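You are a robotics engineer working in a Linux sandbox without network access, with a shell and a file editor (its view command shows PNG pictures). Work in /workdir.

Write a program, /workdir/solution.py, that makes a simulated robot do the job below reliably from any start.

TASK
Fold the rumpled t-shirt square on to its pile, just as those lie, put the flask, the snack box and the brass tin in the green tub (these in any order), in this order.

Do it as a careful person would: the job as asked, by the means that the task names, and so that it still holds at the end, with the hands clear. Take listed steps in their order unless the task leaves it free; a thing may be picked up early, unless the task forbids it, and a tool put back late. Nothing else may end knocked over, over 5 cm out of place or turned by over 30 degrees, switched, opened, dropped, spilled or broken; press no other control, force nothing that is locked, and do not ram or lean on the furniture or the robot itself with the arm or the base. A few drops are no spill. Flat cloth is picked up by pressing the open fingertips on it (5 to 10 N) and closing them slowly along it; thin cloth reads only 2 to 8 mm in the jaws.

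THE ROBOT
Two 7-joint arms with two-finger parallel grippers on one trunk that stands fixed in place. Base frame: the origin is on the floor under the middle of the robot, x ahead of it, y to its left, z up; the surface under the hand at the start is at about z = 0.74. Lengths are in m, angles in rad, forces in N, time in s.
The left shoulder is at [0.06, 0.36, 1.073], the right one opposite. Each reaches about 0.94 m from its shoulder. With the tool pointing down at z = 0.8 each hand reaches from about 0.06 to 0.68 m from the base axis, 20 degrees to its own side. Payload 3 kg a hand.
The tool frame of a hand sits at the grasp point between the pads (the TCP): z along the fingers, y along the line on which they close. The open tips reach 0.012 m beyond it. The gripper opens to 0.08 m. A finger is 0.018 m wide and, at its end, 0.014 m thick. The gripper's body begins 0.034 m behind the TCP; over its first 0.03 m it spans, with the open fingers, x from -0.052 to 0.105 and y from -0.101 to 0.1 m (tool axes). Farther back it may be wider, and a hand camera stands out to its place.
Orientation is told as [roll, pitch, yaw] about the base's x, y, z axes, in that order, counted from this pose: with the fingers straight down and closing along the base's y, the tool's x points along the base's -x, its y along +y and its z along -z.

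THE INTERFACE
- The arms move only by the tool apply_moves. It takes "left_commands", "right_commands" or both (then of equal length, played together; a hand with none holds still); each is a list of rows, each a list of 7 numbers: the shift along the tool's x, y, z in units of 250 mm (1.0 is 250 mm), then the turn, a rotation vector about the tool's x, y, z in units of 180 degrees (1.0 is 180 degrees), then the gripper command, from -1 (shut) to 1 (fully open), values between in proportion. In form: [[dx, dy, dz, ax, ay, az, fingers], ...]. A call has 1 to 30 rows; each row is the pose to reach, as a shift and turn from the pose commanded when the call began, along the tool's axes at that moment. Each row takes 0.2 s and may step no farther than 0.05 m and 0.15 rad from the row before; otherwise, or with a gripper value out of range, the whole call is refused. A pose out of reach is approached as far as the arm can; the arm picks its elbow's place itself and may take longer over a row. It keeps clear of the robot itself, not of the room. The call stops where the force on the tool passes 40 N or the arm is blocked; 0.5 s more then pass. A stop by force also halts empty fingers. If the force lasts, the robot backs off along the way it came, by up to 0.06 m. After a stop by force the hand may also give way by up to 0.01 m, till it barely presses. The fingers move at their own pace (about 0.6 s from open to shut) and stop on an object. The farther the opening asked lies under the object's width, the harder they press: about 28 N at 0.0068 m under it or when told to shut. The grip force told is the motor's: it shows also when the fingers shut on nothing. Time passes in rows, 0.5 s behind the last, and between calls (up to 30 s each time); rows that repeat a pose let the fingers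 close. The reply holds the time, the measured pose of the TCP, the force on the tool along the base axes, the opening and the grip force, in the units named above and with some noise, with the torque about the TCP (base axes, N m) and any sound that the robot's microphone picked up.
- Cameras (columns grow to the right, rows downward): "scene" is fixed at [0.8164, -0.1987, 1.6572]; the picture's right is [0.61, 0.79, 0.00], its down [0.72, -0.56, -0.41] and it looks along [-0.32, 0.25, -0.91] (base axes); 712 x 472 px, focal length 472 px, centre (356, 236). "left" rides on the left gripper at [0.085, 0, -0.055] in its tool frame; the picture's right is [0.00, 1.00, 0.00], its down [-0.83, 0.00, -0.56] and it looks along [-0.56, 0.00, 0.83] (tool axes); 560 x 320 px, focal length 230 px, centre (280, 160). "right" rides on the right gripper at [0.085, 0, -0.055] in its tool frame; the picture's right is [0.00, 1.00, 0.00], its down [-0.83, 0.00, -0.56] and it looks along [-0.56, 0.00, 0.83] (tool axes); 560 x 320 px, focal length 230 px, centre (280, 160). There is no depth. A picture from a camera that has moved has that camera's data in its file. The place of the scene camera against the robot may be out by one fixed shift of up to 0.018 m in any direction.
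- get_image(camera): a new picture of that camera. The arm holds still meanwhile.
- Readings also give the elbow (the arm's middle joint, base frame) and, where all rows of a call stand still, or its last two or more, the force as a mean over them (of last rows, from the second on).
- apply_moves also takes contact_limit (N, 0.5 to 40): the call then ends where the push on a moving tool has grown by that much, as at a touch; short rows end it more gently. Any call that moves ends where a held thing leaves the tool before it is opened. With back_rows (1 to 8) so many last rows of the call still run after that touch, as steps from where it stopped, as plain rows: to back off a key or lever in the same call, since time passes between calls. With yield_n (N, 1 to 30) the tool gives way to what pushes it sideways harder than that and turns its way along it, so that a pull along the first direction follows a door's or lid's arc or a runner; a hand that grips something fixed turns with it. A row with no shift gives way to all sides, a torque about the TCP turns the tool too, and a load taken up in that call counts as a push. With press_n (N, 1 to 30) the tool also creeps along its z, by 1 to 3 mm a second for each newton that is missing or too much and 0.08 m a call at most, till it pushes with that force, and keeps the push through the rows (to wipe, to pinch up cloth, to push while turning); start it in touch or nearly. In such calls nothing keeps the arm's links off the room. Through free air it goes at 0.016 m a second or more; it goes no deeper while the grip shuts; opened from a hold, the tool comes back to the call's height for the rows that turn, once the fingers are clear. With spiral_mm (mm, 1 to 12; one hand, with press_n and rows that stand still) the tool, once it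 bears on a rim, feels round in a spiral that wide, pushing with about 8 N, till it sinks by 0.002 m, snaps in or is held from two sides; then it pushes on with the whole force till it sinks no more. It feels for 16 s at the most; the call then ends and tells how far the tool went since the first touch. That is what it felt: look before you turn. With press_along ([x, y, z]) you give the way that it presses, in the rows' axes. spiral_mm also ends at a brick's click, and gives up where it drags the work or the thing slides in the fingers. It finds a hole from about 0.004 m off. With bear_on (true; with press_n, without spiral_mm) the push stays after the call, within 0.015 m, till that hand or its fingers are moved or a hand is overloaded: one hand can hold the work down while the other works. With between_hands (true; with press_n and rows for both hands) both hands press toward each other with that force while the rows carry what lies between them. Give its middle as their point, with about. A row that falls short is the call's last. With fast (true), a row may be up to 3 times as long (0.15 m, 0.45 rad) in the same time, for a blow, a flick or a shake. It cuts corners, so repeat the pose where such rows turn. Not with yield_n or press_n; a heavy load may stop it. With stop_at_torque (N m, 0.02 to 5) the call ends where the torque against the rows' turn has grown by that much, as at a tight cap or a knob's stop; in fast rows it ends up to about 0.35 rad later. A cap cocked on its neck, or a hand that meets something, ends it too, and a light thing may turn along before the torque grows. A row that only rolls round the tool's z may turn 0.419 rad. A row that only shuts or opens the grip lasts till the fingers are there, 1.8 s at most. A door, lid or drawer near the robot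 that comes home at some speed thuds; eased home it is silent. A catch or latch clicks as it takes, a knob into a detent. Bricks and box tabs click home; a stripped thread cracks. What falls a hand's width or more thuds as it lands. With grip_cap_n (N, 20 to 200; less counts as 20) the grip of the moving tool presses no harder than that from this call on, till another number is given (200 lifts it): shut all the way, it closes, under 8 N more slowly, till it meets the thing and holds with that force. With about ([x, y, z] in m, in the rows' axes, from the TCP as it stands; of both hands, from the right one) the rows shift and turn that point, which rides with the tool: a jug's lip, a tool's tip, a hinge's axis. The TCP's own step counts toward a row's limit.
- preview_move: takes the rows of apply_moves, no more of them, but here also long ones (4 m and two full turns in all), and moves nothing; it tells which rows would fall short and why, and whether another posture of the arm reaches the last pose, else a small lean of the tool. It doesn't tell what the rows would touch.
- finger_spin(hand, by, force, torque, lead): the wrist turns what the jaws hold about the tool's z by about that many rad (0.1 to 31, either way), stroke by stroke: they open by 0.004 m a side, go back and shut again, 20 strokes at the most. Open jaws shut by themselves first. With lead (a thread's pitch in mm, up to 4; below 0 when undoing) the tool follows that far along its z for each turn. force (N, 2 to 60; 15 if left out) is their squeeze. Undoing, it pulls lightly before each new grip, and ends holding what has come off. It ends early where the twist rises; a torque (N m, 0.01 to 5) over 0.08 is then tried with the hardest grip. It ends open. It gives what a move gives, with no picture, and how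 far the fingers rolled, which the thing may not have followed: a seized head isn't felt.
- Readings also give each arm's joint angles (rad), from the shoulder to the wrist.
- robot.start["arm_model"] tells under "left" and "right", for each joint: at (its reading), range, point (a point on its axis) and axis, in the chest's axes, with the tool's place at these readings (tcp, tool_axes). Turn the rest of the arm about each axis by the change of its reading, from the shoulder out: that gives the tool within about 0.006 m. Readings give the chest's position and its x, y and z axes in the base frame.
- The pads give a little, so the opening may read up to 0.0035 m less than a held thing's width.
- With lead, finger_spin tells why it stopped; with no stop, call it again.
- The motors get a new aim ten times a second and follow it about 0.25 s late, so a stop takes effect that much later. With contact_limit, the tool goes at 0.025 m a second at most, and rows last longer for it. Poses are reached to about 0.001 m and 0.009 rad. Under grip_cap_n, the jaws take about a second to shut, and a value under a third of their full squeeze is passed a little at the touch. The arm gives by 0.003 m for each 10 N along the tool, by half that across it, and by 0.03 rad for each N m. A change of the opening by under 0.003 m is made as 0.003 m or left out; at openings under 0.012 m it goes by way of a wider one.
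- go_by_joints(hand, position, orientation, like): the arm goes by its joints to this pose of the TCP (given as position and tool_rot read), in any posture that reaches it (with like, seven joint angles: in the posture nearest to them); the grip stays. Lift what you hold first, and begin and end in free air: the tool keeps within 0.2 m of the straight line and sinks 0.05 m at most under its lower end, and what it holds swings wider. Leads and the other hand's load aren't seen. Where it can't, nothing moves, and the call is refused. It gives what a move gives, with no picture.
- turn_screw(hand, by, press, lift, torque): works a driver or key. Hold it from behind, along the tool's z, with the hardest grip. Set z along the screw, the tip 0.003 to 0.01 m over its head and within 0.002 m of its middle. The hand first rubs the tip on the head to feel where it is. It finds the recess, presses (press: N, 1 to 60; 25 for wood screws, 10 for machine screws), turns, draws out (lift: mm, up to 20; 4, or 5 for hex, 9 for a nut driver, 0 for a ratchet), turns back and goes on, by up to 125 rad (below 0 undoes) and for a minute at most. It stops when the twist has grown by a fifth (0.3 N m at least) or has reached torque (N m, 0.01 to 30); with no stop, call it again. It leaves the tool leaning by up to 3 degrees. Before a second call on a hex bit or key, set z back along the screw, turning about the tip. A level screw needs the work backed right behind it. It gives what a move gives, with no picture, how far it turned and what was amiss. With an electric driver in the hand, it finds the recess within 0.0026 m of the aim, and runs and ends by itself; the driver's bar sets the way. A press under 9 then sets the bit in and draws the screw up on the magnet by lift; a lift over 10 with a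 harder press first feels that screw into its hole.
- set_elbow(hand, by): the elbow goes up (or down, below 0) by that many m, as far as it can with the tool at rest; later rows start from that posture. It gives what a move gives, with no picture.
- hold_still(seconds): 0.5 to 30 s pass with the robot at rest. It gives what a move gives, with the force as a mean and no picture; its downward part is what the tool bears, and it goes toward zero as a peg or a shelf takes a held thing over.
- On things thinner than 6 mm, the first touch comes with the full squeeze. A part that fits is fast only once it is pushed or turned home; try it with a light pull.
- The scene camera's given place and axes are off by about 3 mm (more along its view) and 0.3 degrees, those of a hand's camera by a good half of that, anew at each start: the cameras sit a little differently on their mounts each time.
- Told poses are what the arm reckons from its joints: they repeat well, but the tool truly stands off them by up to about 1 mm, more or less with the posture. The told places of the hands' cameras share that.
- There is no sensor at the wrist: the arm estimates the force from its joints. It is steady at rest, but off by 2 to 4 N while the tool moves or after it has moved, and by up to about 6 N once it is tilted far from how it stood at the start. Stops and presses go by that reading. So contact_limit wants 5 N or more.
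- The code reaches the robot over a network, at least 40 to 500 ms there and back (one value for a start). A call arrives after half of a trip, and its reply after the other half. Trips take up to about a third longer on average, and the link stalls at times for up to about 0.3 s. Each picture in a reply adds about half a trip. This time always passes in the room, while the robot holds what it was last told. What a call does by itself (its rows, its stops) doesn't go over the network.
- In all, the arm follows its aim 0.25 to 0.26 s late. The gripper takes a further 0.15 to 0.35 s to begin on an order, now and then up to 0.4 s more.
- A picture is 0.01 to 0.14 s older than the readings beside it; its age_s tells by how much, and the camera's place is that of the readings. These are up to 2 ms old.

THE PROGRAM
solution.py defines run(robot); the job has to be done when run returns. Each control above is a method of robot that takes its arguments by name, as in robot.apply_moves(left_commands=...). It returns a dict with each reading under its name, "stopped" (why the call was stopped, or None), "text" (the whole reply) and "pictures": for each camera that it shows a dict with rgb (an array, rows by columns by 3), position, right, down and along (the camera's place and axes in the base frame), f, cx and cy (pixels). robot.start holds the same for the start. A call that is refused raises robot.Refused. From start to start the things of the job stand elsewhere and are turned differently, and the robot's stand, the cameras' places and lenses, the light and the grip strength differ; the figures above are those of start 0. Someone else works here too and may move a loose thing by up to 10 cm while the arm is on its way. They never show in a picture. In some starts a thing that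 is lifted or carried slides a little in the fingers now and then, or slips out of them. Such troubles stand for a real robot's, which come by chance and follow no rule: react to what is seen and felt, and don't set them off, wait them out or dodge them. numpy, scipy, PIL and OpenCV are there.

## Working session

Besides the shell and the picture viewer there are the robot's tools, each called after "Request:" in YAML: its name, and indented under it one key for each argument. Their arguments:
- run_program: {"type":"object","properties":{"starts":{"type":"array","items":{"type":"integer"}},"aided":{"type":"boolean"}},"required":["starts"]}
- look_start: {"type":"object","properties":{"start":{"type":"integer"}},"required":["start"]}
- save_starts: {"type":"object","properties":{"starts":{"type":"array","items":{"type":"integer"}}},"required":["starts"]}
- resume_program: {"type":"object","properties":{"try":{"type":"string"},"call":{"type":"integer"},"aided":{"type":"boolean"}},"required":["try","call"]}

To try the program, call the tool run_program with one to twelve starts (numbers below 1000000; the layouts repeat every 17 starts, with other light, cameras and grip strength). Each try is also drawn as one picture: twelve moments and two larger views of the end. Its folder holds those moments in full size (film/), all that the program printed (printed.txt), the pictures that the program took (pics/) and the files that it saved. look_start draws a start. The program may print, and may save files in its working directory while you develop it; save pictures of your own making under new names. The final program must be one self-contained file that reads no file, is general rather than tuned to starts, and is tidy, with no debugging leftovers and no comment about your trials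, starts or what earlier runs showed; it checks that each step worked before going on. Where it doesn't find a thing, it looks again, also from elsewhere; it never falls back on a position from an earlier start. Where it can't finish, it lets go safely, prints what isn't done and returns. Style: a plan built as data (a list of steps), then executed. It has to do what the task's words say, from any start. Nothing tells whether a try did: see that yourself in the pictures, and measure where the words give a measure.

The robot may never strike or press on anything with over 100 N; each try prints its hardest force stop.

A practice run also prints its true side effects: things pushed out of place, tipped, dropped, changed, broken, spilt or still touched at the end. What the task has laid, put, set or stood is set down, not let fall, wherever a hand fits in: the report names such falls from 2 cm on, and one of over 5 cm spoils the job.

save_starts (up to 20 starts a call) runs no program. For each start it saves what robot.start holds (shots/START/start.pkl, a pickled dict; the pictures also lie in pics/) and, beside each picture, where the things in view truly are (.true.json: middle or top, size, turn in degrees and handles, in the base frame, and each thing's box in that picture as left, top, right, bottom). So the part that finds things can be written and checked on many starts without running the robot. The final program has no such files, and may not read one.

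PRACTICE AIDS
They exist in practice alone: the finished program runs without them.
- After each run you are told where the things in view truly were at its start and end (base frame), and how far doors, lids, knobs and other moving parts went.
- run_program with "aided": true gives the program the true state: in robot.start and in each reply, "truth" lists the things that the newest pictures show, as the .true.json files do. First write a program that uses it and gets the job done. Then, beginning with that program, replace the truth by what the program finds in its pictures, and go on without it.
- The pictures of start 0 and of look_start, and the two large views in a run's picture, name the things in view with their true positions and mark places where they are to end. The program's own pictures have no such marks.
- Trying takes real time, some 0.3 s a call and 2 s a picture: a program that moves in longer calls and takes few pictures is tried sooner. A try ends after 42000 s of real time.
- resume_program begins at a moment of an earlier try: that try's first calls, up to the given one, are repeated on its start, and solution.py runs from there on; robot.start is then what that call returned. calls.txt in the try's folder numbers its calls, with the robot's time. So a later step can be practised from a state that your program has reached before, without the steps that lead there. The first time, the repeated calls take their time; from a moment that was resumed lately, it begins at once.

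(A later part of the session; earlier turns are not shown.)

```bash
cd /workdir; cat src/4_things.py
```

```text
# ---------------------------------------------------------------------------------------------
# Handling the rigid things.
# ---------------------------------------------------------------------------------------------

# height: of the TCP over the thing's foot; width: between the pads; opening: on the way in
Grasp = namedtuple("Grasp", "height width opening")
GRASPS = {"tub": Grasp(0.028, 0.004, 0.04), "flask": Grasp(0.108, 0.05, 0.08),
          "snack box": Grasp(0.026, 0.053, 0.08), "brass tin": Grasp(0.028, 0.054, 0.08)}
TUB_FLOOR = TABLE + 0.005
PLACES_IN_TUB = {"snack box": (-0.033, 0.024), "brass tin": (0.03, -0.042), "flask": (0.05, 0.035)}
SURVEY = {"right": [(x, -0.5) for x in (0.38, 0.52, 0.66, 0.80)],
          "left": [(x, 0.08) for x in (0.38, 0.52, 0.66, 0.80)]}
SMALL_THINGS = ("flask", "snack box", "brass tin")
# a flask on its side is gripped as high as one that stood on this floor
FALLEN = TABLE + 0.028 - GRASPS["flask"].height
PILE_STAND = Box(np.array([0.52, -0.145]), -0.3, KINDS["pile"].sides)
PUSH_STEP = 0.023
SHARPEST_BEND = 4.0


def steered(start, goal, side):
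    """Centres and headings on a bend, a straight and a bend that take a pushed box toward a goal.

    The box moves square to one of its sides: `side` quarter turns from its heading.
    """
    error = goal.centre - start.centre
    bend = SHARPEST_BEND * np.linspace(0, length(error), 3 + int(length(error) / PUSH_STEP))
    turn = np.clip(wrap(goal.heading - start.heading), -bend[-1], bend[-1])
    headings = start.heading + np.clip(np.linspace(-1, 1, 201)[:, None], np.maximum(-bend, turn - bend[::-1]),
                                       np.minimum(bend, turn + bend[::-1]))
    steps = unit((headings[:, 1:] + headings[:, :-1]) / 2 + side * QUARTER)
    tracks = np.cumsum(np.moveaxis(steps, 0, -1), axis=1)
    k = np.argmax(tracks[:, -1] @ error / length(tracks[:, -1]))
    scale = tracks[k, -1] @ error / length(tracks[k, -1]) ** 2
    return start.centre + scale * np.vstack([[0, 0], tracks[k]]), headings[k]


class Bench:
    """The table with the rigid things on it."""

    def __init__(self, rig):
        self.rig = rig
        self.low = self.high = None
        self.things, self.homes, self.floors = {}, {}, {}
        self.overview, self.shirt = [], None
        self.chance = np.random.default_rng(0)

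    def note(self, name, box, floor=TABLE):
        self.things[name], self.floors[name] = box, floor
        self.rig.obstacles[name] = (box, floor + KINDS[name].height)

    def all_but(self, *names):
        """The other things on the table, the shirt included, with the heights of their tops."""
        shapes = dict(self.rig.obstacles, **({"shirt": (self.shirt, TABLE + 0.075)} if self.shirt else {}))
        return [(name, *shape) for name, shape in shapes.items() if name not in names]

    def look_over(self, shift=0.0):
        return [picture for hand, spots in SURVEY.items()
                for picture in self.rig.look_down(np.array(spots) + [0, shift], 0.5, [hand])]

    def survey(self):
        pictures = self.overview
        for shift in (0.0, 0.12, -0.12):
            pictures += self.look_over(shift)
            table = find_table(pictures)
            found = {name: find_thing(pictures, name) for name in KINDS}
            missing = [name for name, box in found.items() if box is None] + ["table"] * (table is None)
            if not missing:
                break
        else:
            raise Trouble("could not find: " + ", ".join(missing))
        self.low, self.high = table
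        self.rig.wall = self.high[0] + 0.02
        for name, box in found.items():
            self.note(name, box)
        self.face_pile()

    def face_pile(self):
        """Let the pile's heading point to the end at which its collars lie."""
        pile, top = self.see("pile"), TABLE + KINDS["pile"].height
        picture, = self.rig.look_down([pile.centre], 0.42)
        headings = pile.heading + np.array([0, np.pi])
        contrasts = [find_collar(picture, Lie(pile.centre + 0.1 * unit(heading), heading + np.pi), top)[0]
                     for heading in headings]
        self.note("pile", pile._replace(heading=wrap(headings[np.argmax(contrasts)])))

    def spot(self, name, pictures):
        """Take note of where the pictures show a thing. Tells whether they do."""
        fallen = find_fallen_flask(pictures) if name == "flask" else None
        floor, heading = max(self.floors[name], TABLE), self.things[name].heading
        box = find_thing(pictures, name, floor)
        if fallen:
            self.note(name, fallen, FALLEN)
        elif box:
            self.note(name, box._replace(heading=heading + wrap(box.heading - heading, np.pi)), floor)
        return bool(fallen or box)

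    def see(self, name):
        """Look at a thing from right above; if it is not there, all round that place."""
        height = max(self.floors[name] - TABLE, 0) + KINDS[name].height + (0.28 if name in SMALL_THINGS else 0.36)
        for _ in range(3):
            last = self.things[name].centre
            if not (self.spot(name, self.rig.look_down([last], height, period=QUARTER))
                    or self.spot(name, self.rig.look_down(last + np.outer([-0.14, 0, 0.14], [1, 0]), 0.5))
                    or self.spot(name, self.look_over())):
                raise Trouble(f"the {name} is not to be seen")
            if length(self.things[name].centre - last) < 0.03:
                break
        return self.things[name]

    def busy_areas(self):
        """Where the shirt is worked on, and where the pile and the pushing hand pass."""
        far, pile = max(0.88, self.low[0] + 0.53), self.things["pile"]
        centres, headings = steered(pile, self.pile_stand(), 1)
        return [Box(np.array([(self.low[0] + far) / 2, 0.02]), 0.0, (far - self.low[0], 0.64)),
                Box(pile.centre - [0, 0.08], pile.heading, (0.28, 0.3)),
                *(Box(centre, heading, (0.28, 0.24)) for centre, heading in zip(centres[::3], headings[::3]))]

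    def pile_stand(self):
        """Where both hands reach the pile, turned so that one is not right behind the other."""
        return PILE_STAND._replace(centre=np.maximum(PILE_STAND.centre, [self.low[0] + 0.1, -np.inf]))

    def room_at(self, name, heading, centres, areas, ignore=()):
        """How much room a thing would have at each of the centres."""
        rim = Box(np.zeros(2), heading, KINDS[name].sides).rim()
        rims = centres[:, None] + np.vstack([rim, rim / 2, [0, 0]])
        room = np.min([area.gap(rims).min(axis=1) for area in areas], axis=0, initial=1.0)
        room -= 0.05 * (name == "flask")
        for other, box, _ in self.all_but(name, *ignore):
            spare = 0.07 if "flask" in (name, other) else 0.035
            room = np.minimum(room, box.gap(rims).min(axis=1) - spare)
        return room

    def free_spots(self, name, areas, ignore=(), both_hands=False):
        """Places on the table for a thing, the best first."""
        axes = [np.arange(low, high, 0.015) for low, high in zip(self.low, self.high)]
        centres = np.array(list(itertools.product(*axes)))
        spans = np.array([length(centres - arm.shoulder[:2]) for arm in self.rig.arms.values()])
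        span = (spans.max(axis=0) if both_hands else spans.min(axis=0)) - 0.07 * (name == "tub")
        effort = 0.3 * span if both_hands else 0.03 * length(centres - self.things[name].centre)
        spots = []
        first = self.homes.get(name, self.things[name]).heading
        for heading in first + wrap(np.array([0, QUARTER]) - first, np.pi) if name == "tub" else (first,):
            half = Box(np.zeros(2), heading, KINDS[name].sides).rim().max(axis=0)
            inset = half - 0.015 if name == "tub" else np.full(2, 0.05)
            fits = ((centres > self.low + inset) & (centres < self.high - inset - [0.05, 0])).all(axis=1)
            fits &= (span > 0.33) & (span < 0.85)
            room = self.room_at(name, heading, centres, areas, ignore)
            cost = effort + 0.9 * np.maximum(0, span - 0.76) - np.minimum(room, 0.05)
            spots += [(cost[k], Box(centres[k], heading, KINDS[name].sides))
                      for k in np.flatnonzero(fits & (room > -0.02))]
        kept = []
        for _, box in sorted(spots, key=lambda spot: spot[0]):
            if len(kept) < 8 and all(length(box.centre - other.centre) > 0.06 for other in kept):
                kept.append(box)
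        return kept

    def holds(self, name, hand):
        """Ways of gripping a thing: the place of the TCP from its middle, and the yaw."""
        box = self.things[name]
        if name == "tub":
            walls = [(box.heading + k * QUARTER, box.sides[k % 2] / 2 - 0.004) for k in range(4)]
            return [(out * unit(angle), yaw, 5 * (out - 0.08)) for angle, out in walls
                    for yaw in usable_yaws(hand, angle + QUARTER, np.pi)]
        is_round = name != "snack box" and self.floors[name] != FALLEN
        yaws = usable_yaws(hand, 0.0, 0.49) if is_round else usable_yaws(hand, box.heading, np.pi)
        return [(np.zeros(2), yaw, 0.0) for yaw in yaws]

    def carry_heights(self, name, line):
        """How high the thing's foot has to be along a line, to pass over what is in the way."""
        radius = length(KINDS[name].sides) / 2 + 0.025
        heights = np.full(len(line), TABLE + 0.025)
        for _, box, top in self.all_but(name):
            heights = np.maximum(heights, np.where(box.gap(line) < radius, top + 0.025, 0))
        return ndimage.maximum_filter1d(heights, 3, mode="nearest")

    def carrying(self, name, line, floor, hold, lean, turn):
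        """The legs of a carry along a line: over, down, across, down again and away.

        A flask that has fallen over is tipped upright on the way.
        """
        grasp, (offset, yaw, _) = GRASPS[name], hold
        tipping = (self.floors[name] == FALLEN) * QUARTER * np.cos(yaw - self.things[name].heading)
        above = grasp.height + 0.025 * lean * (name == "tub")
        path = np.array([way(xy + spun(offset, part * turn), z + above, yaw + part * turn,
                             (part * tipping - lean) * unit(yaw + part * turn), 0.0)
                         for (*xy, z), part in zip(line, np.linspace(0, 1, len(line)))])
        hover = np.array([KINDS[name].height - grasp.height + 0.095, 0.04, 0.02, 0])[:, None]
        take, put = np.tile(path[0], (4, 1)), np.tile(path[-1], (4, 1))
        take[:, 2], put[:, 2] = self.floors[name] + above, floor + above
        take[:, :3] -= hover * axes_of(path[0])[:, 2]
        put[:, :3] -= hover * axes_of(path[-1])[:, 2]
        take[:, 6], put[:3, 6] = grasp.opening, grasp.width + 0.014
        return [take[:1], take[1:], np.vstack([path, put[3] + [0, 0, 0.025, 0, 0, 0, 0]]), put[3:], put[2::-1]]

    def plan_carry(self, name, goal, floor, misses):
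        """The best way of taking a thing to a goal. After misses, other ways get a chance."""
        box, in_tub = self.things[name], floor != TABLE
        low_in_tub = in_tub and name != "flask"
        period = 2 * np.pi if name == "tub" else np.pi if low_in_tub else QUARTER
        leans = (0, 0.25, 0.5) if name == "tub" else (0, 0.15, -0.15) if low_in_tub else (0, 0.25, -0.2, 0.5, 0.75)
        line = np.linspace(box.centre, goal.centre, 3 + int(length(goal.centre - box.centre) / 0.04))
        line = np.c_[line, self.carry_heights(name, line)]
        choices = []
        for hand in HANDS:
            shoulder = self.rig.arms[hand].shoulder[:2]
            if max(length(xy - shoulder) for xy in (box.centre, goal.centre)) > 0.97:
                continue
            options = []
            for hold, lean in itertools.product(self.holds(name, hand), leans):
                start = box.heading if name in ("tub", "snack box") else hold[1]
                turns = wrap(goal.heading - start, period) + period * np.arange(-2, 3)
                options += [Option(self.carrying(name, line, floor, hold, lean, turn),
                                   hold[2] + 2.5 * abs(lean) + 0.3 * abs(turn) + min(misses, 3) * self.chance.random())
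                            for turn in turns[np.abs(turns) < 2.4]]
            choices.append(self.rig.choose({hand: options}, (name, "tub") if in_tub else (name,)))
        return min(choices, key=lambda choice: choice.cost, default=Choice({}, {}, np.inf))

    def aim_again(self, name, hand, legs):
        """From right over a small thing, look once more and mend the legs. False if it has moved."""
        floor, planned = self.floors[name], self.things[name]
        box = find_thing([self.rig.picture(hand)], name, floor)
        if box is None:
            return False
        self.note(name, box, floor)
        turn = wrap(box.heading - planned.heading, np.pi) * (name == "snack box")
        if length(box.centre - planned.centre) > 0.015 or abs(turn) > 0.2:
            return False
        for pose in (*legs[0], *legs[1], legs[2][0]):
            pose[:2] += box.centre - planned.centre
            pose[3] += turn
        return self.rig.move({hand: legs[0]})

    def carry(self, name, choice, floor):
        """Take a thing up and set it down. Tells whether it stayed in the hand all the way."""
        rig, grasp = self.rig, GRASPS[name]
        (hand, legs), = choice.legs.items()
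        rig.begin(choice)
        if name != "tub" and self.floors[name] != FALLEN and not self.aim_again(name, hand, legs):
            return False
        held = rig.play(choice, 1, contact_limit=10)
        if held:
            rig.move({hand: [rig.changed(hand, opening=0.0)]}, grip_cap_n=20 if name == "snack box" else 200)
            held = 0.6 * grasp.width - 0.0017 < rig.width(hand) < grasp.width + 0.005
        if not held:
            rig.move({hand: [rig.changed(hand, opening=grasp.opening), legs[0][0]]}, grip_cap_n=200)
            return False
        box, take, set_down = self.things[name], legs[1][-1], legs[3][0][2] - 0.002
        self.homes.setdefault(name, box)
        arrived = rig.play(choice, 2, step=0.03)
        turn = rig.aim[hand][3] - take[3]
        box = Box(rig.aim[hand][:2] + spun(box.centre - take[:2], turn), box.heading + turn, box.sides)
        if not arrived:
            set_down, floor = set_down + TABLE - floor, TABLE
        if rig.width(hand) > grasp.width / 3:
            rig.move({hand: [rig.changed(hand, (0, 0, set_down - rig.aim[hand][2]))]}, contact_limit=6)
        else:
            arrived = False
        rig.move({hand: [rig.changed(hand, opening=legs[4][0][6])]})
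        rig.move({hand: [rig.changed(hand, legs[4][-1][:3] - legs[3][0][:3])]}, grip_cap_n=200)
        self.note(name, box, floor)
        return arrived

    def bring(self, name, goals_of, floor=TABLE, tolerance=0.03):
        """Bring a thing to the first of its goals that can be reached, and see that it is there.

        Where no single carry does that with ease, it is first set down where both hands reach it.
        """
        self.see(name)
        relays = 0
        for misses in range(8):
            goal, choice = self.first_carry(name, goals_of(), floor, misses)
            if choice.cost > TOO_COSTLY * 0.7 and relays < 2:
                relays += 1
                _, relay = self.first_carry(name, self.free_spots(name, [], both_hands=True), TABLE, misses)
                if relay.cost < min(choice.cost, TOO_COSTLY):
                    self.carry(name, relay, TABLE)
                    self.see(name)
                    continue
            if choice.cost > TOO_COSTLY:
                raise Trouble(f"no safe way to carry the {name}")
            arrived = self.carry(name, choice, floor)
            if length(self.see(name).centre - goal.centre) < tolerance and arrived and self.floors[name] != FALLEN:
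                return
        raise Trouble(f"the {name} did not get to its place")

    def first_carry(self, name, goals, floor, misses):
        """The first goal that a carry reaches with ease; else the one that it reaches best."""
        best = (None, Choice({}, {}, np.inf))
        for goal in goals:
            choice = self.plan_carry(name, goal, floor, misses)
            if choice.cost < best[1].cost:
                best = (goal, choice)
            if choice.cost < TOO_COSTLY / 2:
                break
        return best

    def clear_room(self):
        """Set the tub and the small things aside, out of the way of the shirt and the pile."""
        def room(name, areas):
            return self.room_at(name, self.things[name].heading, self.things[name].centre[None], areas)[0]

        busy = self.busy_areas()
        for_tub = [self.things["tub"]] + self.free_spots("tub", busy, SMALL_THINGS)[:1]
        kept_clear = busy + [box._replace(sides=np.add(box.sides, 0.07)) for box in for_tub]
        waiting, troubles = [name for name in SMALL_THINGS if room(name, kept_clear) < 0.01] + ["tub"], {}
        for name in waiting * 2:
            if name in waiting:
                try:
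                    self.bring(name, partial(self.free_spots, name, busy if name == "tub" else kept_clear))
                    waiting.remove(name)
                except Trouble as trouble:
                    troubles[name] = trouble
        for name in waiting:
            if room(name, busy) < 0:
                raise troubles[name]

    def put_tub_back(self):
        home = self.homes.get("tub")
        if home is None:
            return
        if self.shirt and self.shirt.gap(home.rim()).min() < 0:
            raise Trouble("the shirt lies where the tub stood")
        self.bring("tub", lambda: [home], tolerance=0.015)

    def put_in_tub(self, name):
        def goals():
            tub = self.see("tub")
            return [Box(tub.centre + spun(PLACES_IN_TUB[name], tub.heading), tub.heading + QUARTER, KINDS[name].sides)]

        self.bring(name, goals, TUB_FLOOR)

    def fetch_pile(self):
        self.homes.setdefault("pile", self.see("pile"))
        self.slide_pile(self.pile_stand(), 0.035)

    def put_pile_back(self):
        if "pile" in self.homes:
            self.slide_pile(self.homes["pile"], 0.025)

    def slide_pile(self, goal, tolerance):
        """Push the pile over the table with the two open fingertips of one hand."""
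        rig, pile = self.rig, self.things["pile"]
        for _ in range(10):
            if length(goal.centre - pile.centre) < tolerance and abs(wrap(goal.heading - pile.heading)) < 0.2:
                return
            end, choice = self.plan_push(pile, goal)
            rig.begin(choice)
            if rig.play(choice, 1, contact_limit=10) and rig.play(choice, 2, step=0.007):
                rig.play(choice, 3, step=0.014)
            (hand, legs), = choice.legs.items()
            self.note("pile", end._replace(centre=end.centre + (rig.aim[hand] - legs[3][-1])[:2]), self.floors["pile"])
            rig.move({hand: rig.aim[hand] + legs[4] - legs[3][-1]})
            pile = self.see("pile")
        raise Trouble("the pile did not get to its place")

    def plan_push(self, pile, goal):
        """As long a push toward the goal as a hand makes with ease, and where that leaves the pile."""
        along, across = spun(goal.centre - pile.centre, -pile.heading)
        side = int(np.sign(across)) if 2 * abs(across) > abs(along) else 2 * int(along < 0)
        centres, headings = steered(pile, goal, side)
        pushes = []
        for count in sorted({min(count, len(centres)) for count in (16, 11, 7)}, reverse=True):
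            rows = np.r_[0, 0, 1:count, count - 1, count - 1]
            normals = headings[rows] + side * QUARTER
            behind = pile.sides[side % 2] / 2 + np.r_[0.035, 0.035, np.full(count - 1, 0.01), 0.035, 0.035]
            xy = centres[rows] - behind[:, None] * unit(normals).T
            heights = np.r_[0.08, np.full(count, 0.006), 0.012, 0.08]
            for hand in HANDS:
                options = []
                for yaw, lean in itertools.product(usable_yaws(hand, normals[0], np.pi), (0.25, 0.12, 0.02)):
                    ways = tips_at(xy, heights, yaw + normals - normals[0], lean * unit(normals).T, WIDE_OPEN)
                    camera_over_shirt = np.cos(yaw - normals[0]) < 0 and self.floors["pile"] > TABLE
                    options.append(Option([ways[:1], ways[1:2], ways[2:3], ways[3:-2], ways[-2:]],
                                          8 * (0.25 - lean) + 4 * camera_over_shirt))
                end = Box(centres[count - 1], headings[count - 1], pile.sides)
                pushes.append((end, self.rig.choose({hand: options}, ("pile",))))
            if min(choice.cost for _, choice in pushes) < 2.5:
                break
        return min(pushes, key=lambda push: push[1].cost)
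```

```bash
cd /workdir; cat src/5_cloth.py
```

```text
# ---------------------------------------------------------------------------------------------
# Handling the cloth: pinch it, let it hang, and draw it down on to the table or the pile.
# ---------------------------------------------------------------------------------------------

# opening: before the fingers shut; height: of the pressed cloth; firm: reading of a good hold
Pinch = namedtuple("Pinch", "opening height firm")
FLAT_PINCH = Pinch(0.03, 0.002, 0.0021)
CORNER_PINCH = Pinch(0.03, 0.0032, 0.0021)
DEEP_PINCH = Pinch(0.056, 0.005, 0.0049)
PILE_PINCH = Pinch(0.056, 0.054, 0.0021)
RELEASE_LEAN = 0.4
CATCH_BEARING = -1.3

# inward: the direction on the table that is to point at the other hand once the cloth hangs
# along: the hand's place then, from the middle of the line that the cloth hangs from
Grip = namedtuple("Grip", "xy inward closing pinch along")
# axis: of that line; forward: the way the hands go last; upright: share of the lift that is
# straight up; track: rows of x, y, height and how far the cloth's top has lain down (-1 to 1)
Lay = namedtuple("Lay", "axis forward upright track")


class Cloth:
    """Takes up the cloth with one hand or both, and lays it down again."""

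    def __init__(self, rig):
        self.rig = rig

    def carried(self, hand, xy, height, yaw, tilt):
        """Ways of the shut hand: tilted further where its reach needs that, and clear of the table."""
        tilt = tilt + self.rig.arms[hand].reach_tilt(tips_at(xy, height, yaw, tilt, 0.0))
        ways = tips_at(xy, height, yaw, tilt, 0.0)
        ways[..., 2] = np.maximum(ways[..., 2], TABLE + 0.012 - (axes_of(ways)[..., 2, :] @ HAND_CORNERS.T).min(axis=-1))
        return ways

    def laying(self, hand, lay, along, yaw, splay):
        """The ways of a hand through a lay, and those on which it then leaves the cloth."""
        track = np.array(lay.track, float) + [*(along * unit(lay.axis)), 0, 0]
        homeward = 0.2 * unit(bearing(HOME[hand][:2] - track[-1, :2]))
        away = [track[-1] + [*(ahead * unit(lay.forward) + part * homeward), up, 0]
                for ahead, up, part in ((0.02, 0.004, 0), (0.04, 0.03, 0), (0.04, 0.06, 0), (0, 0.19, 1))]
        rows = np.vstack([track, away])
        tilt = -RELEASE_LEAN * rows[:, 3:] * unit(lay.forward) - splay * np.sign(along) * unit(lay.axis)
        tilt[-1] = 0
        ways = self.carried(hand, rows[:, :2], rows[:, 2], yaw, tilt)
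        ways[len(track):, 6] = 0.02
        return ways[:len(track)], ways[len(track):]

    def options(self, hand, grip, middle, swing, lay, skews):
        """A hand's ways of coming down on a grip, lifting it with a swing, and laying it."""
        outward = lay.axis + np.pi * (grip.along < 0)
        turn = swing + wrap(outward + np.pi - grip.inward - swing)
        share = np.r_[0, np.linspace(0, 1, 7)][:, None]
        radius = (1 - share) * length(grip.xy - middle) + share * abs(grip.along)
        xy = (1 - share) * middle + share * lay.track[0][:2] + radius * unit(outward - (1 - share[:, 0]) * swing).T
        height = np.r_[grip.pinch.height + 0.037, lay.track[0][2] * np.minimum(1, lay.upright + 1.2 * share[1:, 0])]
        steps = np.array([0.07, 0.022, 0.011, 0.005, 0]) + grip.pinch.height
        leaning, options = np.minimum(1, 3 * share), []
        for skew, pitch, splay in itertools.product(skews, (0, 0.15, -0.15, 0.3, -0.3, -0.55), (0, 0.15, 0.3, 0.45)):
            for yaw in usable_yaws(hand, grip.closing + skew - QUARTER, np.pi):
                down = tips_at(grip.xy, steps, yaw, pitch * unit(yaw), grip.pinch.opening)
                turns = share[:, 0] * turn
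                tilt = leaning * splay * unit(grip.inward + turns).T + (1 - leaning) * pitch * unit(yaw + turns).T
                up = self.carried(hand, xy, height, yaw + turns, tilt)
                options.append(Option([down[:1], down[1:], up, *self.laying(hand, lay, grip.along, yaw + turn, splay)],
                                      3 * abs(skew) + 2 * abs(pitch) + splay + 0.05 * abs(yaw)))
        return options

    def plan(self, grips, lay, skews):
        """The best choice of hands and postures for the grips. A single grip is the right hand's."""
        middle = np.mean([grip.xy for grip in grips], axis=0)
        if len(grips) == 1:
            return self.rig.choose({"right": self.options("right", grips[0], middle, 0.0, lay, skews)})
        choices = [Choice({}, {}, np.inf)]
        for held in (dict(zip(HANDS, grips)), dict(zip(HANDS, grips[::-1]))):
            first = wrap(bearing(held["left"].xy - middle) - QUARTER)
            last = wrap(lay.axis - QUARTER * np.sign(held["left"].along))
            if max(abs(first), abs(last)) < 2.0:
                choices.append(self.rig.choose({hand: self.options(hand, grip, middle, last - first, lay, skews)
                                                for hand, grip in held.items()}))
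        return min(choices, key=lambda choice: choice.cost)

    def best(self, candidates, skews=(0.0,)):
        """Of candidates given as cost, grips and lay: the best one's choice and lay, or two Nones."""
        least, best = np.inf, (None, None)
        for cost, grips, lay in sorted(candidates, key=lambda candidate: candidate[0]):
            if cost < least:
                choice = self.plan(grips, lay, skews)
                if choice.cost < TOO_COSTLY and cost + choice.cost < least:
                    least, best = cost + choice.cost, (choice, lay)
        return best

    def holding(self, hands):
        return all(self.rig.width(hand) > 0.0006 for hand in hands)

    def pinch(self, choice, pinch):
        """Press the open fingertips on the cloth and shut them. Tells whether all hands hold."""
        rig = self.rig
        idle = {hand: rig.force(hand)[2] for hand in choice.legs}
        rig.play(choice, 1)
        empty = list(choice.legs)
        for attempt in range(3):
            if attempt:
                rig.move({hand: [rig.changed(hand, opening=pinch.opening + 0.008 * attempt)] for hand in empty})
            for _ in range(4):
                lacks = {hand: 8 + 4 * attempt - abs(rig.force(hand)[2] - idle[hand]) for hand in empty}
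                if all(-6 < lack < 4 for lack in lacks.values()):
                    break
                rig.move({hand: [rig.changed(hand, (0, 0, -0.00035 * lack))] for hand, lack in lacks.items()})
            rig.move({hand: [rig.changed(hand, opening=0.0)] for hand in empty})
            empty = [hand for hand in empty if rig.width(hand) < pinch.firm / (1 + attempt // 2)]
            if not empty:
                return True
        return False

    def lift(self, choice, pinch):
        """Pinch the cloth and lift it. If that fails, let go and tell so."""
        self.rig.begin(choice)
        if self.pinch(choice, pinch) and self.rig.play(choice, 2) and self.holding(choice.legs):
            return True
        self.let_go(choice.legs)
        return False

    def lay(self, layings, pace):
        """Lay the cloth down and leave it. Tells whether it was held to the end."""
        rig = self.rig
        if not (rig.move({hand: ways for hand, (ways, _) in layings.items()}, step=pace) and self.holding(layings)):
            self.let_go(layings)
            return False
        rig.move({hand: [rig.changed(hand, opening=away[0, 6])] for hand, (_, away) in layings.items()})
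        rig.move({hand: away[:-1] for hand, (_, away) in layings.items()}, step=0.02)
        rig.move({hand: away[-1:] for hand, (_, away) in layings.items()})
        return True

    def handle(self, choice, pinch, pace):
        return self.lift(choice, pinch) and self.lay({hand: legs[3:] for hand, legs in choice.legs.items()}, pace)

    def let_go(self, hands):
        """Draw whatever is still held down toward the middle of the table, and open the hands."""
        rig = self.rig
        middle = np.mean([rig.aim[hand][:3] for hand in hands], axis=0)
        if middle[2] > TABLE + 0.13:
            shift = 0.2 * unit(bearing([0.6, 0.0] - middle[:2]))
            rig.move({hand: [self.carried(hand, rig.aim[hand][:2] + shift, np.float64(0.09), rig.aim[hand][3],
                                          rig.aim[hand][4:6].clip(-0.3, 0.3))] for hand in hands})
        rig.move({hand: [rig.changed(hand, opening=0.05)] for hand in hands})
        rig.move({hand: [rig.changed(hand, (0, 0, 0.08))] for hand in hands})

    @staticmethod
    def catching(tip, tilt, crowded=0):
        """The left hand's ways of coming up under a tip that hangs in the air.

        Where a second tip crowds it from one side, a finger first sweeps it away from that one.
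        """
        steps = [(0.12, 0, -0.045), (0.01, 0, -0.04)]
        steps += [(0, 0, 0.001), (0, 0.036, 0.003), (0, 0.038, 0.017)] if crowded else [(0, 0, 0.016)]
        return np.array([way(tip[:2] - spun([back, crowded * aside], CATCH_BEARING), tip[2] + up,
                             CATCH_BEARING, tilt * unit(CATCH_BEARING), 0.042) for back, aside, up in steps])

    def catch(self, lay):
        """With the left hand, take the sleeve that hangs lowest from the right hand."""
        rig = self.rig
        top = rig.aim["right"][:3]
        views = np.array([way(top[:2] - 0.3 * unit(yaw), top[2] - 0.43, yaw, 1.2 * unit(yaw))
                          for yaw in CATCH_BEARING + np.array([-0.5, 0, 0.5])])
        views[:, :3] -= axes_of(views) @ CAMERA_ON_TOOL
        laying = self.laying("left", lay, 0.22, CATCH_BEARING, 0.15)
        choice = rig.choose({"left": [Option([views, self.catching(top - [0, 0, 0.44], tilt), *laying], 8 * (1.9 - tilt))
                                      for tilt in (1.9, 1.75, 1.6, 1.45)]})
        rig.swing_out("left", 0.0)
        rig.enter(choice)
        for _ in range(4):
            pictures = []
            for view in views:
                rig.move({"left": [view]})
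                pictures.append(rig.picture("left"))
            tip, crowded = hanging_sleeve(pictures, top)
            if tip is None:
                return False
            ways = self.catching(tip, length(choice.legs["left"][1][0, 4:6]), crowded)
            if rig.move({"left": ways[:2]}) and rig.move({"left": ways[2:]}, step=0.014):
                rig.move({"left": [rig.changed("left", opening=0.0)]})
                if rig.width("left") > 0.001:
                    return True
            rig.move({"left": ways[[-1, 1, 0]]})
        return False


# ---------------------------------------------------------------------------------------------
# Spreading and folding the shirt.
# ---------------------------------------------------------------------------------------------

HANG = np.array([0.56, -0.12, 0.72])
HAND_RANGE = (0.28, 0.92)
FOLD_ROLL = 0.012
FOLDED_TOP = TABLE + 0.06
SKEWS = (0.0, 0.4, -0.4, 0.8, -0.8)
FLAT_ENOUGH, DOUBLED_ENOUGH, FRONT_SHOWS = 0.86, 0.89, 0.022


class Shirt:
    """The shirt: what it looks like now, and the moves that take it a stage on."""

    def __init__(self, rig, bench):
        self.rig, self.bench, self.cloth = rig, bench, Cloth(rig)
        self.sight = None

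    def take_in(self, pictures):
        shadows = []
        for name, picture in itertools.product(("pile", "brass tin"), pictures):
            box, top = self.rig.obstacles[name]
            eye, rim = np.array(picture["position"]), box.rim(0.016)
            raised = eye[:2] + (rim - eye[:2]) * (eye[2] - TABLE) / (eye[2] - top)
            shadows.append(cv2.convexHull(np.vstack([rim, raised]).astype(np.float32))[:, 0])
        self.sight = Sight(pictures, self.bench.low + 0.005, self.bench.high, shadows)
        if self.sight.area > 0.005:
            self.bench.shirt = self.sight.extent()
        return self.sight.whole

    def find(self):
        if not self.take_in(self.bench.overview):
            self.search()

    def search(self):
        if not self.take_in(self.bench.look_over()):
            self.take_in(self.bench.look_over(-0.12) + self.bench.look_over(0.12))
        if self.sight.area < 0.005:
            raise Trouble("the shirt is not to be seen")

    def look(self):
        centre, _, sides = self.bench.shirt
        for offsets, height in (([0.0], np.clip(1.45 * max(sides), 0.35, 0.44)), ([-0.14, 0.14], 0.5)):
            if self.take_in(self.rig.look_down(centre + np.outer(offsets, [1, 0]), height)):
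                return
        self.search()

    def face_up(self, lie, z=TABLE + 0.003):
        """The lie, set right by the collar, if the collar's front shows; else None."""
        picture, = self.rig.look_down([lie.place([0, 0.03])], z - TABLE + 0.3)
        contrast, neck = find_collar(picture, lie, z)
        return lie._replace(neck=neck) if contrast > FRONT_SHOWS else None

    def prepare(self, candidates, skews=(0.0,)):
        """The best of the candidates. The shirt is looked for next where that one lays it."""
        choice, lay = self.cloth.best(candidates, skews)
        if choice:
            self.bench.shirt = Box(np.mean([lay.track[1][:2], lay.track[-1][:2]], axis=0), 0.0, (0.3, 0.3))
        return choice, lay

    def along_table(self, forward, drop):
        """The lay, toward the robot or away from it, of cloth that hangs by `drop`."""
        near, back = self.bench.low[0], -np.cos(forward)
        end = max(0.41, near + 0.045) if back > 0 else max(0.79, near + 0.42)
        start = np.clip(end + back * (drop + 0.11), *HAND_RANGE)
        return Lay(QUARTER, forward, 0.4, [(x, -0.02, height, laid) for x, height, laid in (
            (np.clip(start, 0.5, 0.66), drop + 0.04, 0), (start, drop + 0.03, 0),
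            (end + back * 0.1, 0.08, 0.3), (end, 0.012, 1))])

    def hang_and_spread(self):
        """Hang the shirt by a sleeve, take the other one too, and lay out what hangs between."""
        lay = self.along_table(np.pi, 0.33)
        up = lay._replace(upright=0.5, track=[(*(HANG + [0, 0.22, 0]), 0)] + lay.track)
        grips = [Grip(self.sight.foothold(tip, direction), direction + np.pi, direction, CORNER_PINCH, -0.22)
                 for tip, direction in self.sight.cuffs()[:2] + self.sight.tips()]
        choice, _ = self.prepare([(9 * rank, [grip], up) for rank, grip in enumerate(grips)], SKEWS)
        if not choice:
            raise Trouble("no corner of the shirt is in reach")
        if self.cloth.lift(choice, CORNER_PINCH):
            hands = HANDS if self.cloth.catch(lay) else ("right",)
            span = np.clip(length(self.rig.aim["left"][:3] - self.rig.aim["right"][:3]) - 0.01, 0.2, 0.5)
            if "left" not in hands:
                self.rig.go_home(["left"])
            self.cloth.lay({hand: self.cloth.laying(hand, lay, SIDE[hand] * span / 2, self.rig.aim[hand][3], 0.15)
                            for hand in hands}, 0.04)

    def spread_by(self, corners, closings, drop, turn_over=None):
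        """Lift the shirt by two corners and lay it out. False if the arms cannot do that."""
        ends = [self.sight.foothold(corner, closing) for corner, closing in zip(corners, closings)]
        span, axis = length(ends[0] - ends[1]) + 0.004, bearing(ends[0] - ends[1])
        body_side = np.sign((self.sight.points.mean(axis=0) - ends[0]) @ unit(axis - QUARTER))
        candidates = []
        for sense, forward in itertools.product((1, -1), (np.pi, 0.0)):
            grips = [Grip(xy, axis + np.pi * (1 - k), closing, CORNER_PINCH, sense * span * (0.5 - k))
                     for k, (xy, closing) in enumerate(zip(ends, closings))]
            if turn_over in (None, sense * body_side * np.cos(forward) > 0):
                candidates.append((abs(wrap(axis - sense * QUARTER)) + 5 * (forward == 0), grips,
                                   self.along_table(forward, drop)))
        choice, _ = self.prepare(candidates, SKEWS[:3])
        if choice:
            self.cloth.handle(choice, CORNER_PINCH, 0.04)
        return bool(choice)

    def spread_by_hem(self, corners, turn_over=None):
        return self.spread_by(corners, [bearing(corners[0] - corners[1]) + QUARTER] * 2, LENGTH - 0.01, turn_over)

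    def spread_by_sleeves(self):
        """After a lay by a sleeve and a hem corner, the other sleeve shows its cuff."""
        tips = self.sight.tips(2.2)
        for cuff in self.sight.cuffs()[:2] if tips else []:
            other = max(tips, key=lambda tip: length(tip[0] - cuff[0]))
            if cuff[0][0] > other[0][0] + 0.1 and length(other[0] - cuff[0]) > 0.38:
                return self.spread_by(*zip(cuff, other), 0.33)
        return False

    def double(self, lie):
        """Lift the flat shirt by its middle line and lay it down doubled, the collar's half on top."""
        ends = [self.sight.foothold(lie.place([side * (HALF_WIDTH - 0.011), CREASE]), lie.heading, 0.022, 6)
                for side in (1, -1)]
        span = length(ends[0] - ends[1]) + 0.003
        grips = [Grip(xy, lie.heading + side * QUARTER, lie.heading, FLAT_PINCH, side * span / 2)
                 for side, xy in zip((1, -1), ends)]
        candidates = []
        for shift in (0.0, -0.03, 0.03, -0.055, -0.075):
            x, y = max(0.56, self.bench.low[0] + 0.2) + shift, PILE_STAND.centre[1] + 0.165 + CREASE
            track = [(x, y - short, height, laid) for short, height, laid in (
                (0.3, 0.25, 0), (0.32, 0.22, 0), (0.14, 0.06, 0.5), (0.08, 0.03, 0.8), (FLAT_PINCH.opening / 2, 0.015, 1))]
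            candidates.append((30 * abs(shift), grips, Lay(0.0, QUARTER, 1.0, track)))
        choice, _ = self.prepare(candidates)
        if choice:
            self.cloth.handle(choice, FLAT_PINCH, 0.03)
        return bool(choice)

    def spread_and_double(self):
        """Work on the shirt, whatever it looks like, until it lies doubled with its front up."""
        moves = ["none"]
        for _ in range(14):
            self.look()
            if moves[-1] == "double":
                lie, match = self.sight.fit(DOUBLED)
                if match > DOUBLED_ENOUGH and self.face_up(lie):
                    return
            lie, match = self.sight.fit(FLAT)
            if match > FLAT_ENOUGH:
                hem, front = lie.place([[HALF_WIDTH, LENGTH], [-HALF_WIDTH, LENGTH]]), self.face_up(lie)
                if front and self.double(front):
                    moves.append("double")
                    continue
                done = self.spread_by_hem(hem, not front) and "turn"
            else:
                hem = self.sight.hem() if moves[-1] not in ("hem", "turn") else None
                done = hem is not None and (self.spread_by_hem(hem, False) or self.spread_by_hem(hem, True)) and "hem"
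                done = done or moves[-1] == "hang" and self.spread_by_sleeves() and "sleeves"
            if not done:
                self.hang_and_spread()
            moves.append(done or "hang")
        raise Trouble("the shirt could not be spread")

    def fold_onto_pile(self):
        """Lift the doubled shirt by one side's fold line and lay it on the pile in a Z.

        The far side comes down first, the middle is laid back over it, and the side that hangs
        from the hands goes under last.
        """
        self.look()
        lie, match = self.sight.fit(DOUBLED)
        front = self.face_up(lie)
        if match < DOUBLED_ENOUGH or not front:
            raise Trouble("the shirt no longer lies doubled")
        across = unit(lie.heading + QUARTER)
        lie = lie._replace(neck=lie.neck + across * ((front.neck - lie.neck) @ across))
        pile, top = self.rig.obstacles["pile"]
        collar, free = pile.heading, 2 * SIDE_FOLD - DEEP_PINCH.opening / 2
        middle = lie.place([0, CREASE / 2 - 0.005])
        candidates = []
        for side in (1, -1):
            ends = [self.sight.foothold(lie.place([side * (SIDE_FOLD - FOLD_ROLL), down]), lie.heading + QUARTER, 0.024, 6)
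                    for down in (0.048, CREASE)]
            grips = [Grip(xy, lie.heading + np.pi * k, lie.heading + QUARTER, DEEP_PINCH, (middle - xy) @ unit(lie.heading))
                     for k, xy in enumerate(ends)]
            forward = collar + side * QUARTER
            track = [(*(pile.centre - (SIDE_FOLD + past) * unit(forward)), top - TABLE + height, laid)
                     for past, height, laid in (
                         (-0.21, 0.35, 0), (-0.21, 0.34, 0), (free - 0.081, 0.075, -0.3), (free - 0.041, 0.06, -0.3),
                         (0.03, free - 0.021, 0), (-0.005, free - 0.013, 0.3), (0.045 - free, 0.05, 1), (-free, 0.022, 1))]
            candidates.append((0.0, grips, Lay(collar, forward, 0.9, track)))
        choice, _ = self.prepare(candidates)
        if not choice or not self.cloth.handle(choice, DEEP_PINCH, 0.028):
            raise Trouble("the shirt was not laid on the pile")
        self.bench.shirt = None
        self.bench.note("pile", pile, FOLDED_TOP - KINDS["pile"].height)

    def check_fold(self):
        """The shirt has to keep within the pile's outline and show its collar in the middle."""
        pile = self.bench.things["pile"]
        picture, = self.rig.look_down([pile.centre], 0.42, period=QUARTER)
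        outlines = [on_plane(picture, outline, FOLDED_TOP) for outline in whole_blobs(picture, "yellow")]
        outline = max(outlines, key=len, default=np.zeros((1, 2)))
        if pile.gap(outline).max() > 0.02 or np.ptp(outline, axis=0).min() < SIDE_FOLD:
            raise Trouble("the shirt sticks out over the pile")
        lie = Lie(pile.centre + 0.1 * unit(pile.heading), pile.heading + np.pi)
        contrast, neck = find_collar(picture, lie, FOLDED_TOP)
        if contrast < FRONT_SHOWS or abs((neck - lie.neck) @ unit(pile.heading + QUARTER)) > 0.024:
            raise Trouble("the collar does not show in the middle")

    def take_off_pile(self):
        """Draw the shirt off the fetched pile to the left, to begin anew."""
        pile = self.bench.things["pile"]
        if length(pile.centre - PILE_STAND.centre) > 0.12:
            return
        self.bench.note("pile", pile)
        self.take_in(self.bench.look_over())
        spots, pinch = [pile.centre], PILE_PINCH
        if self.sight.area > 0.008:
            if pile.gap(self.sight.points).min() > 0.04 or self.sight.fit(DOUBLED)[1] > FLAT_ENOUGH:
                return
            tips = sorted((tip for tip, _ in self.sight.tips()), key=pile.gap, reverse=True)
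            spots, pinch = [self.sight.foothold(tip, QUARTER) for tip in tips[:3]], CORNER_PINCH
        x = max(0.46, self.bench.low[0] + 0.12)
        lay = Lay(QUARTER, np.pi, 0.9, [(x + 0.08, 0.17, 0.42, 0), (x + 0.08, 0.17, 0.25, 0), (x, 0.17, 0.03, 1)])
        choice, _ = self.prepare([(0.0, [Grip(xy, QUARTER, QUARTER, pinch, -0.001)], lay) for xy in spots], SKEWS)
        if choice:
            self.cloth.handle(choice, pinch, 0.04)
```

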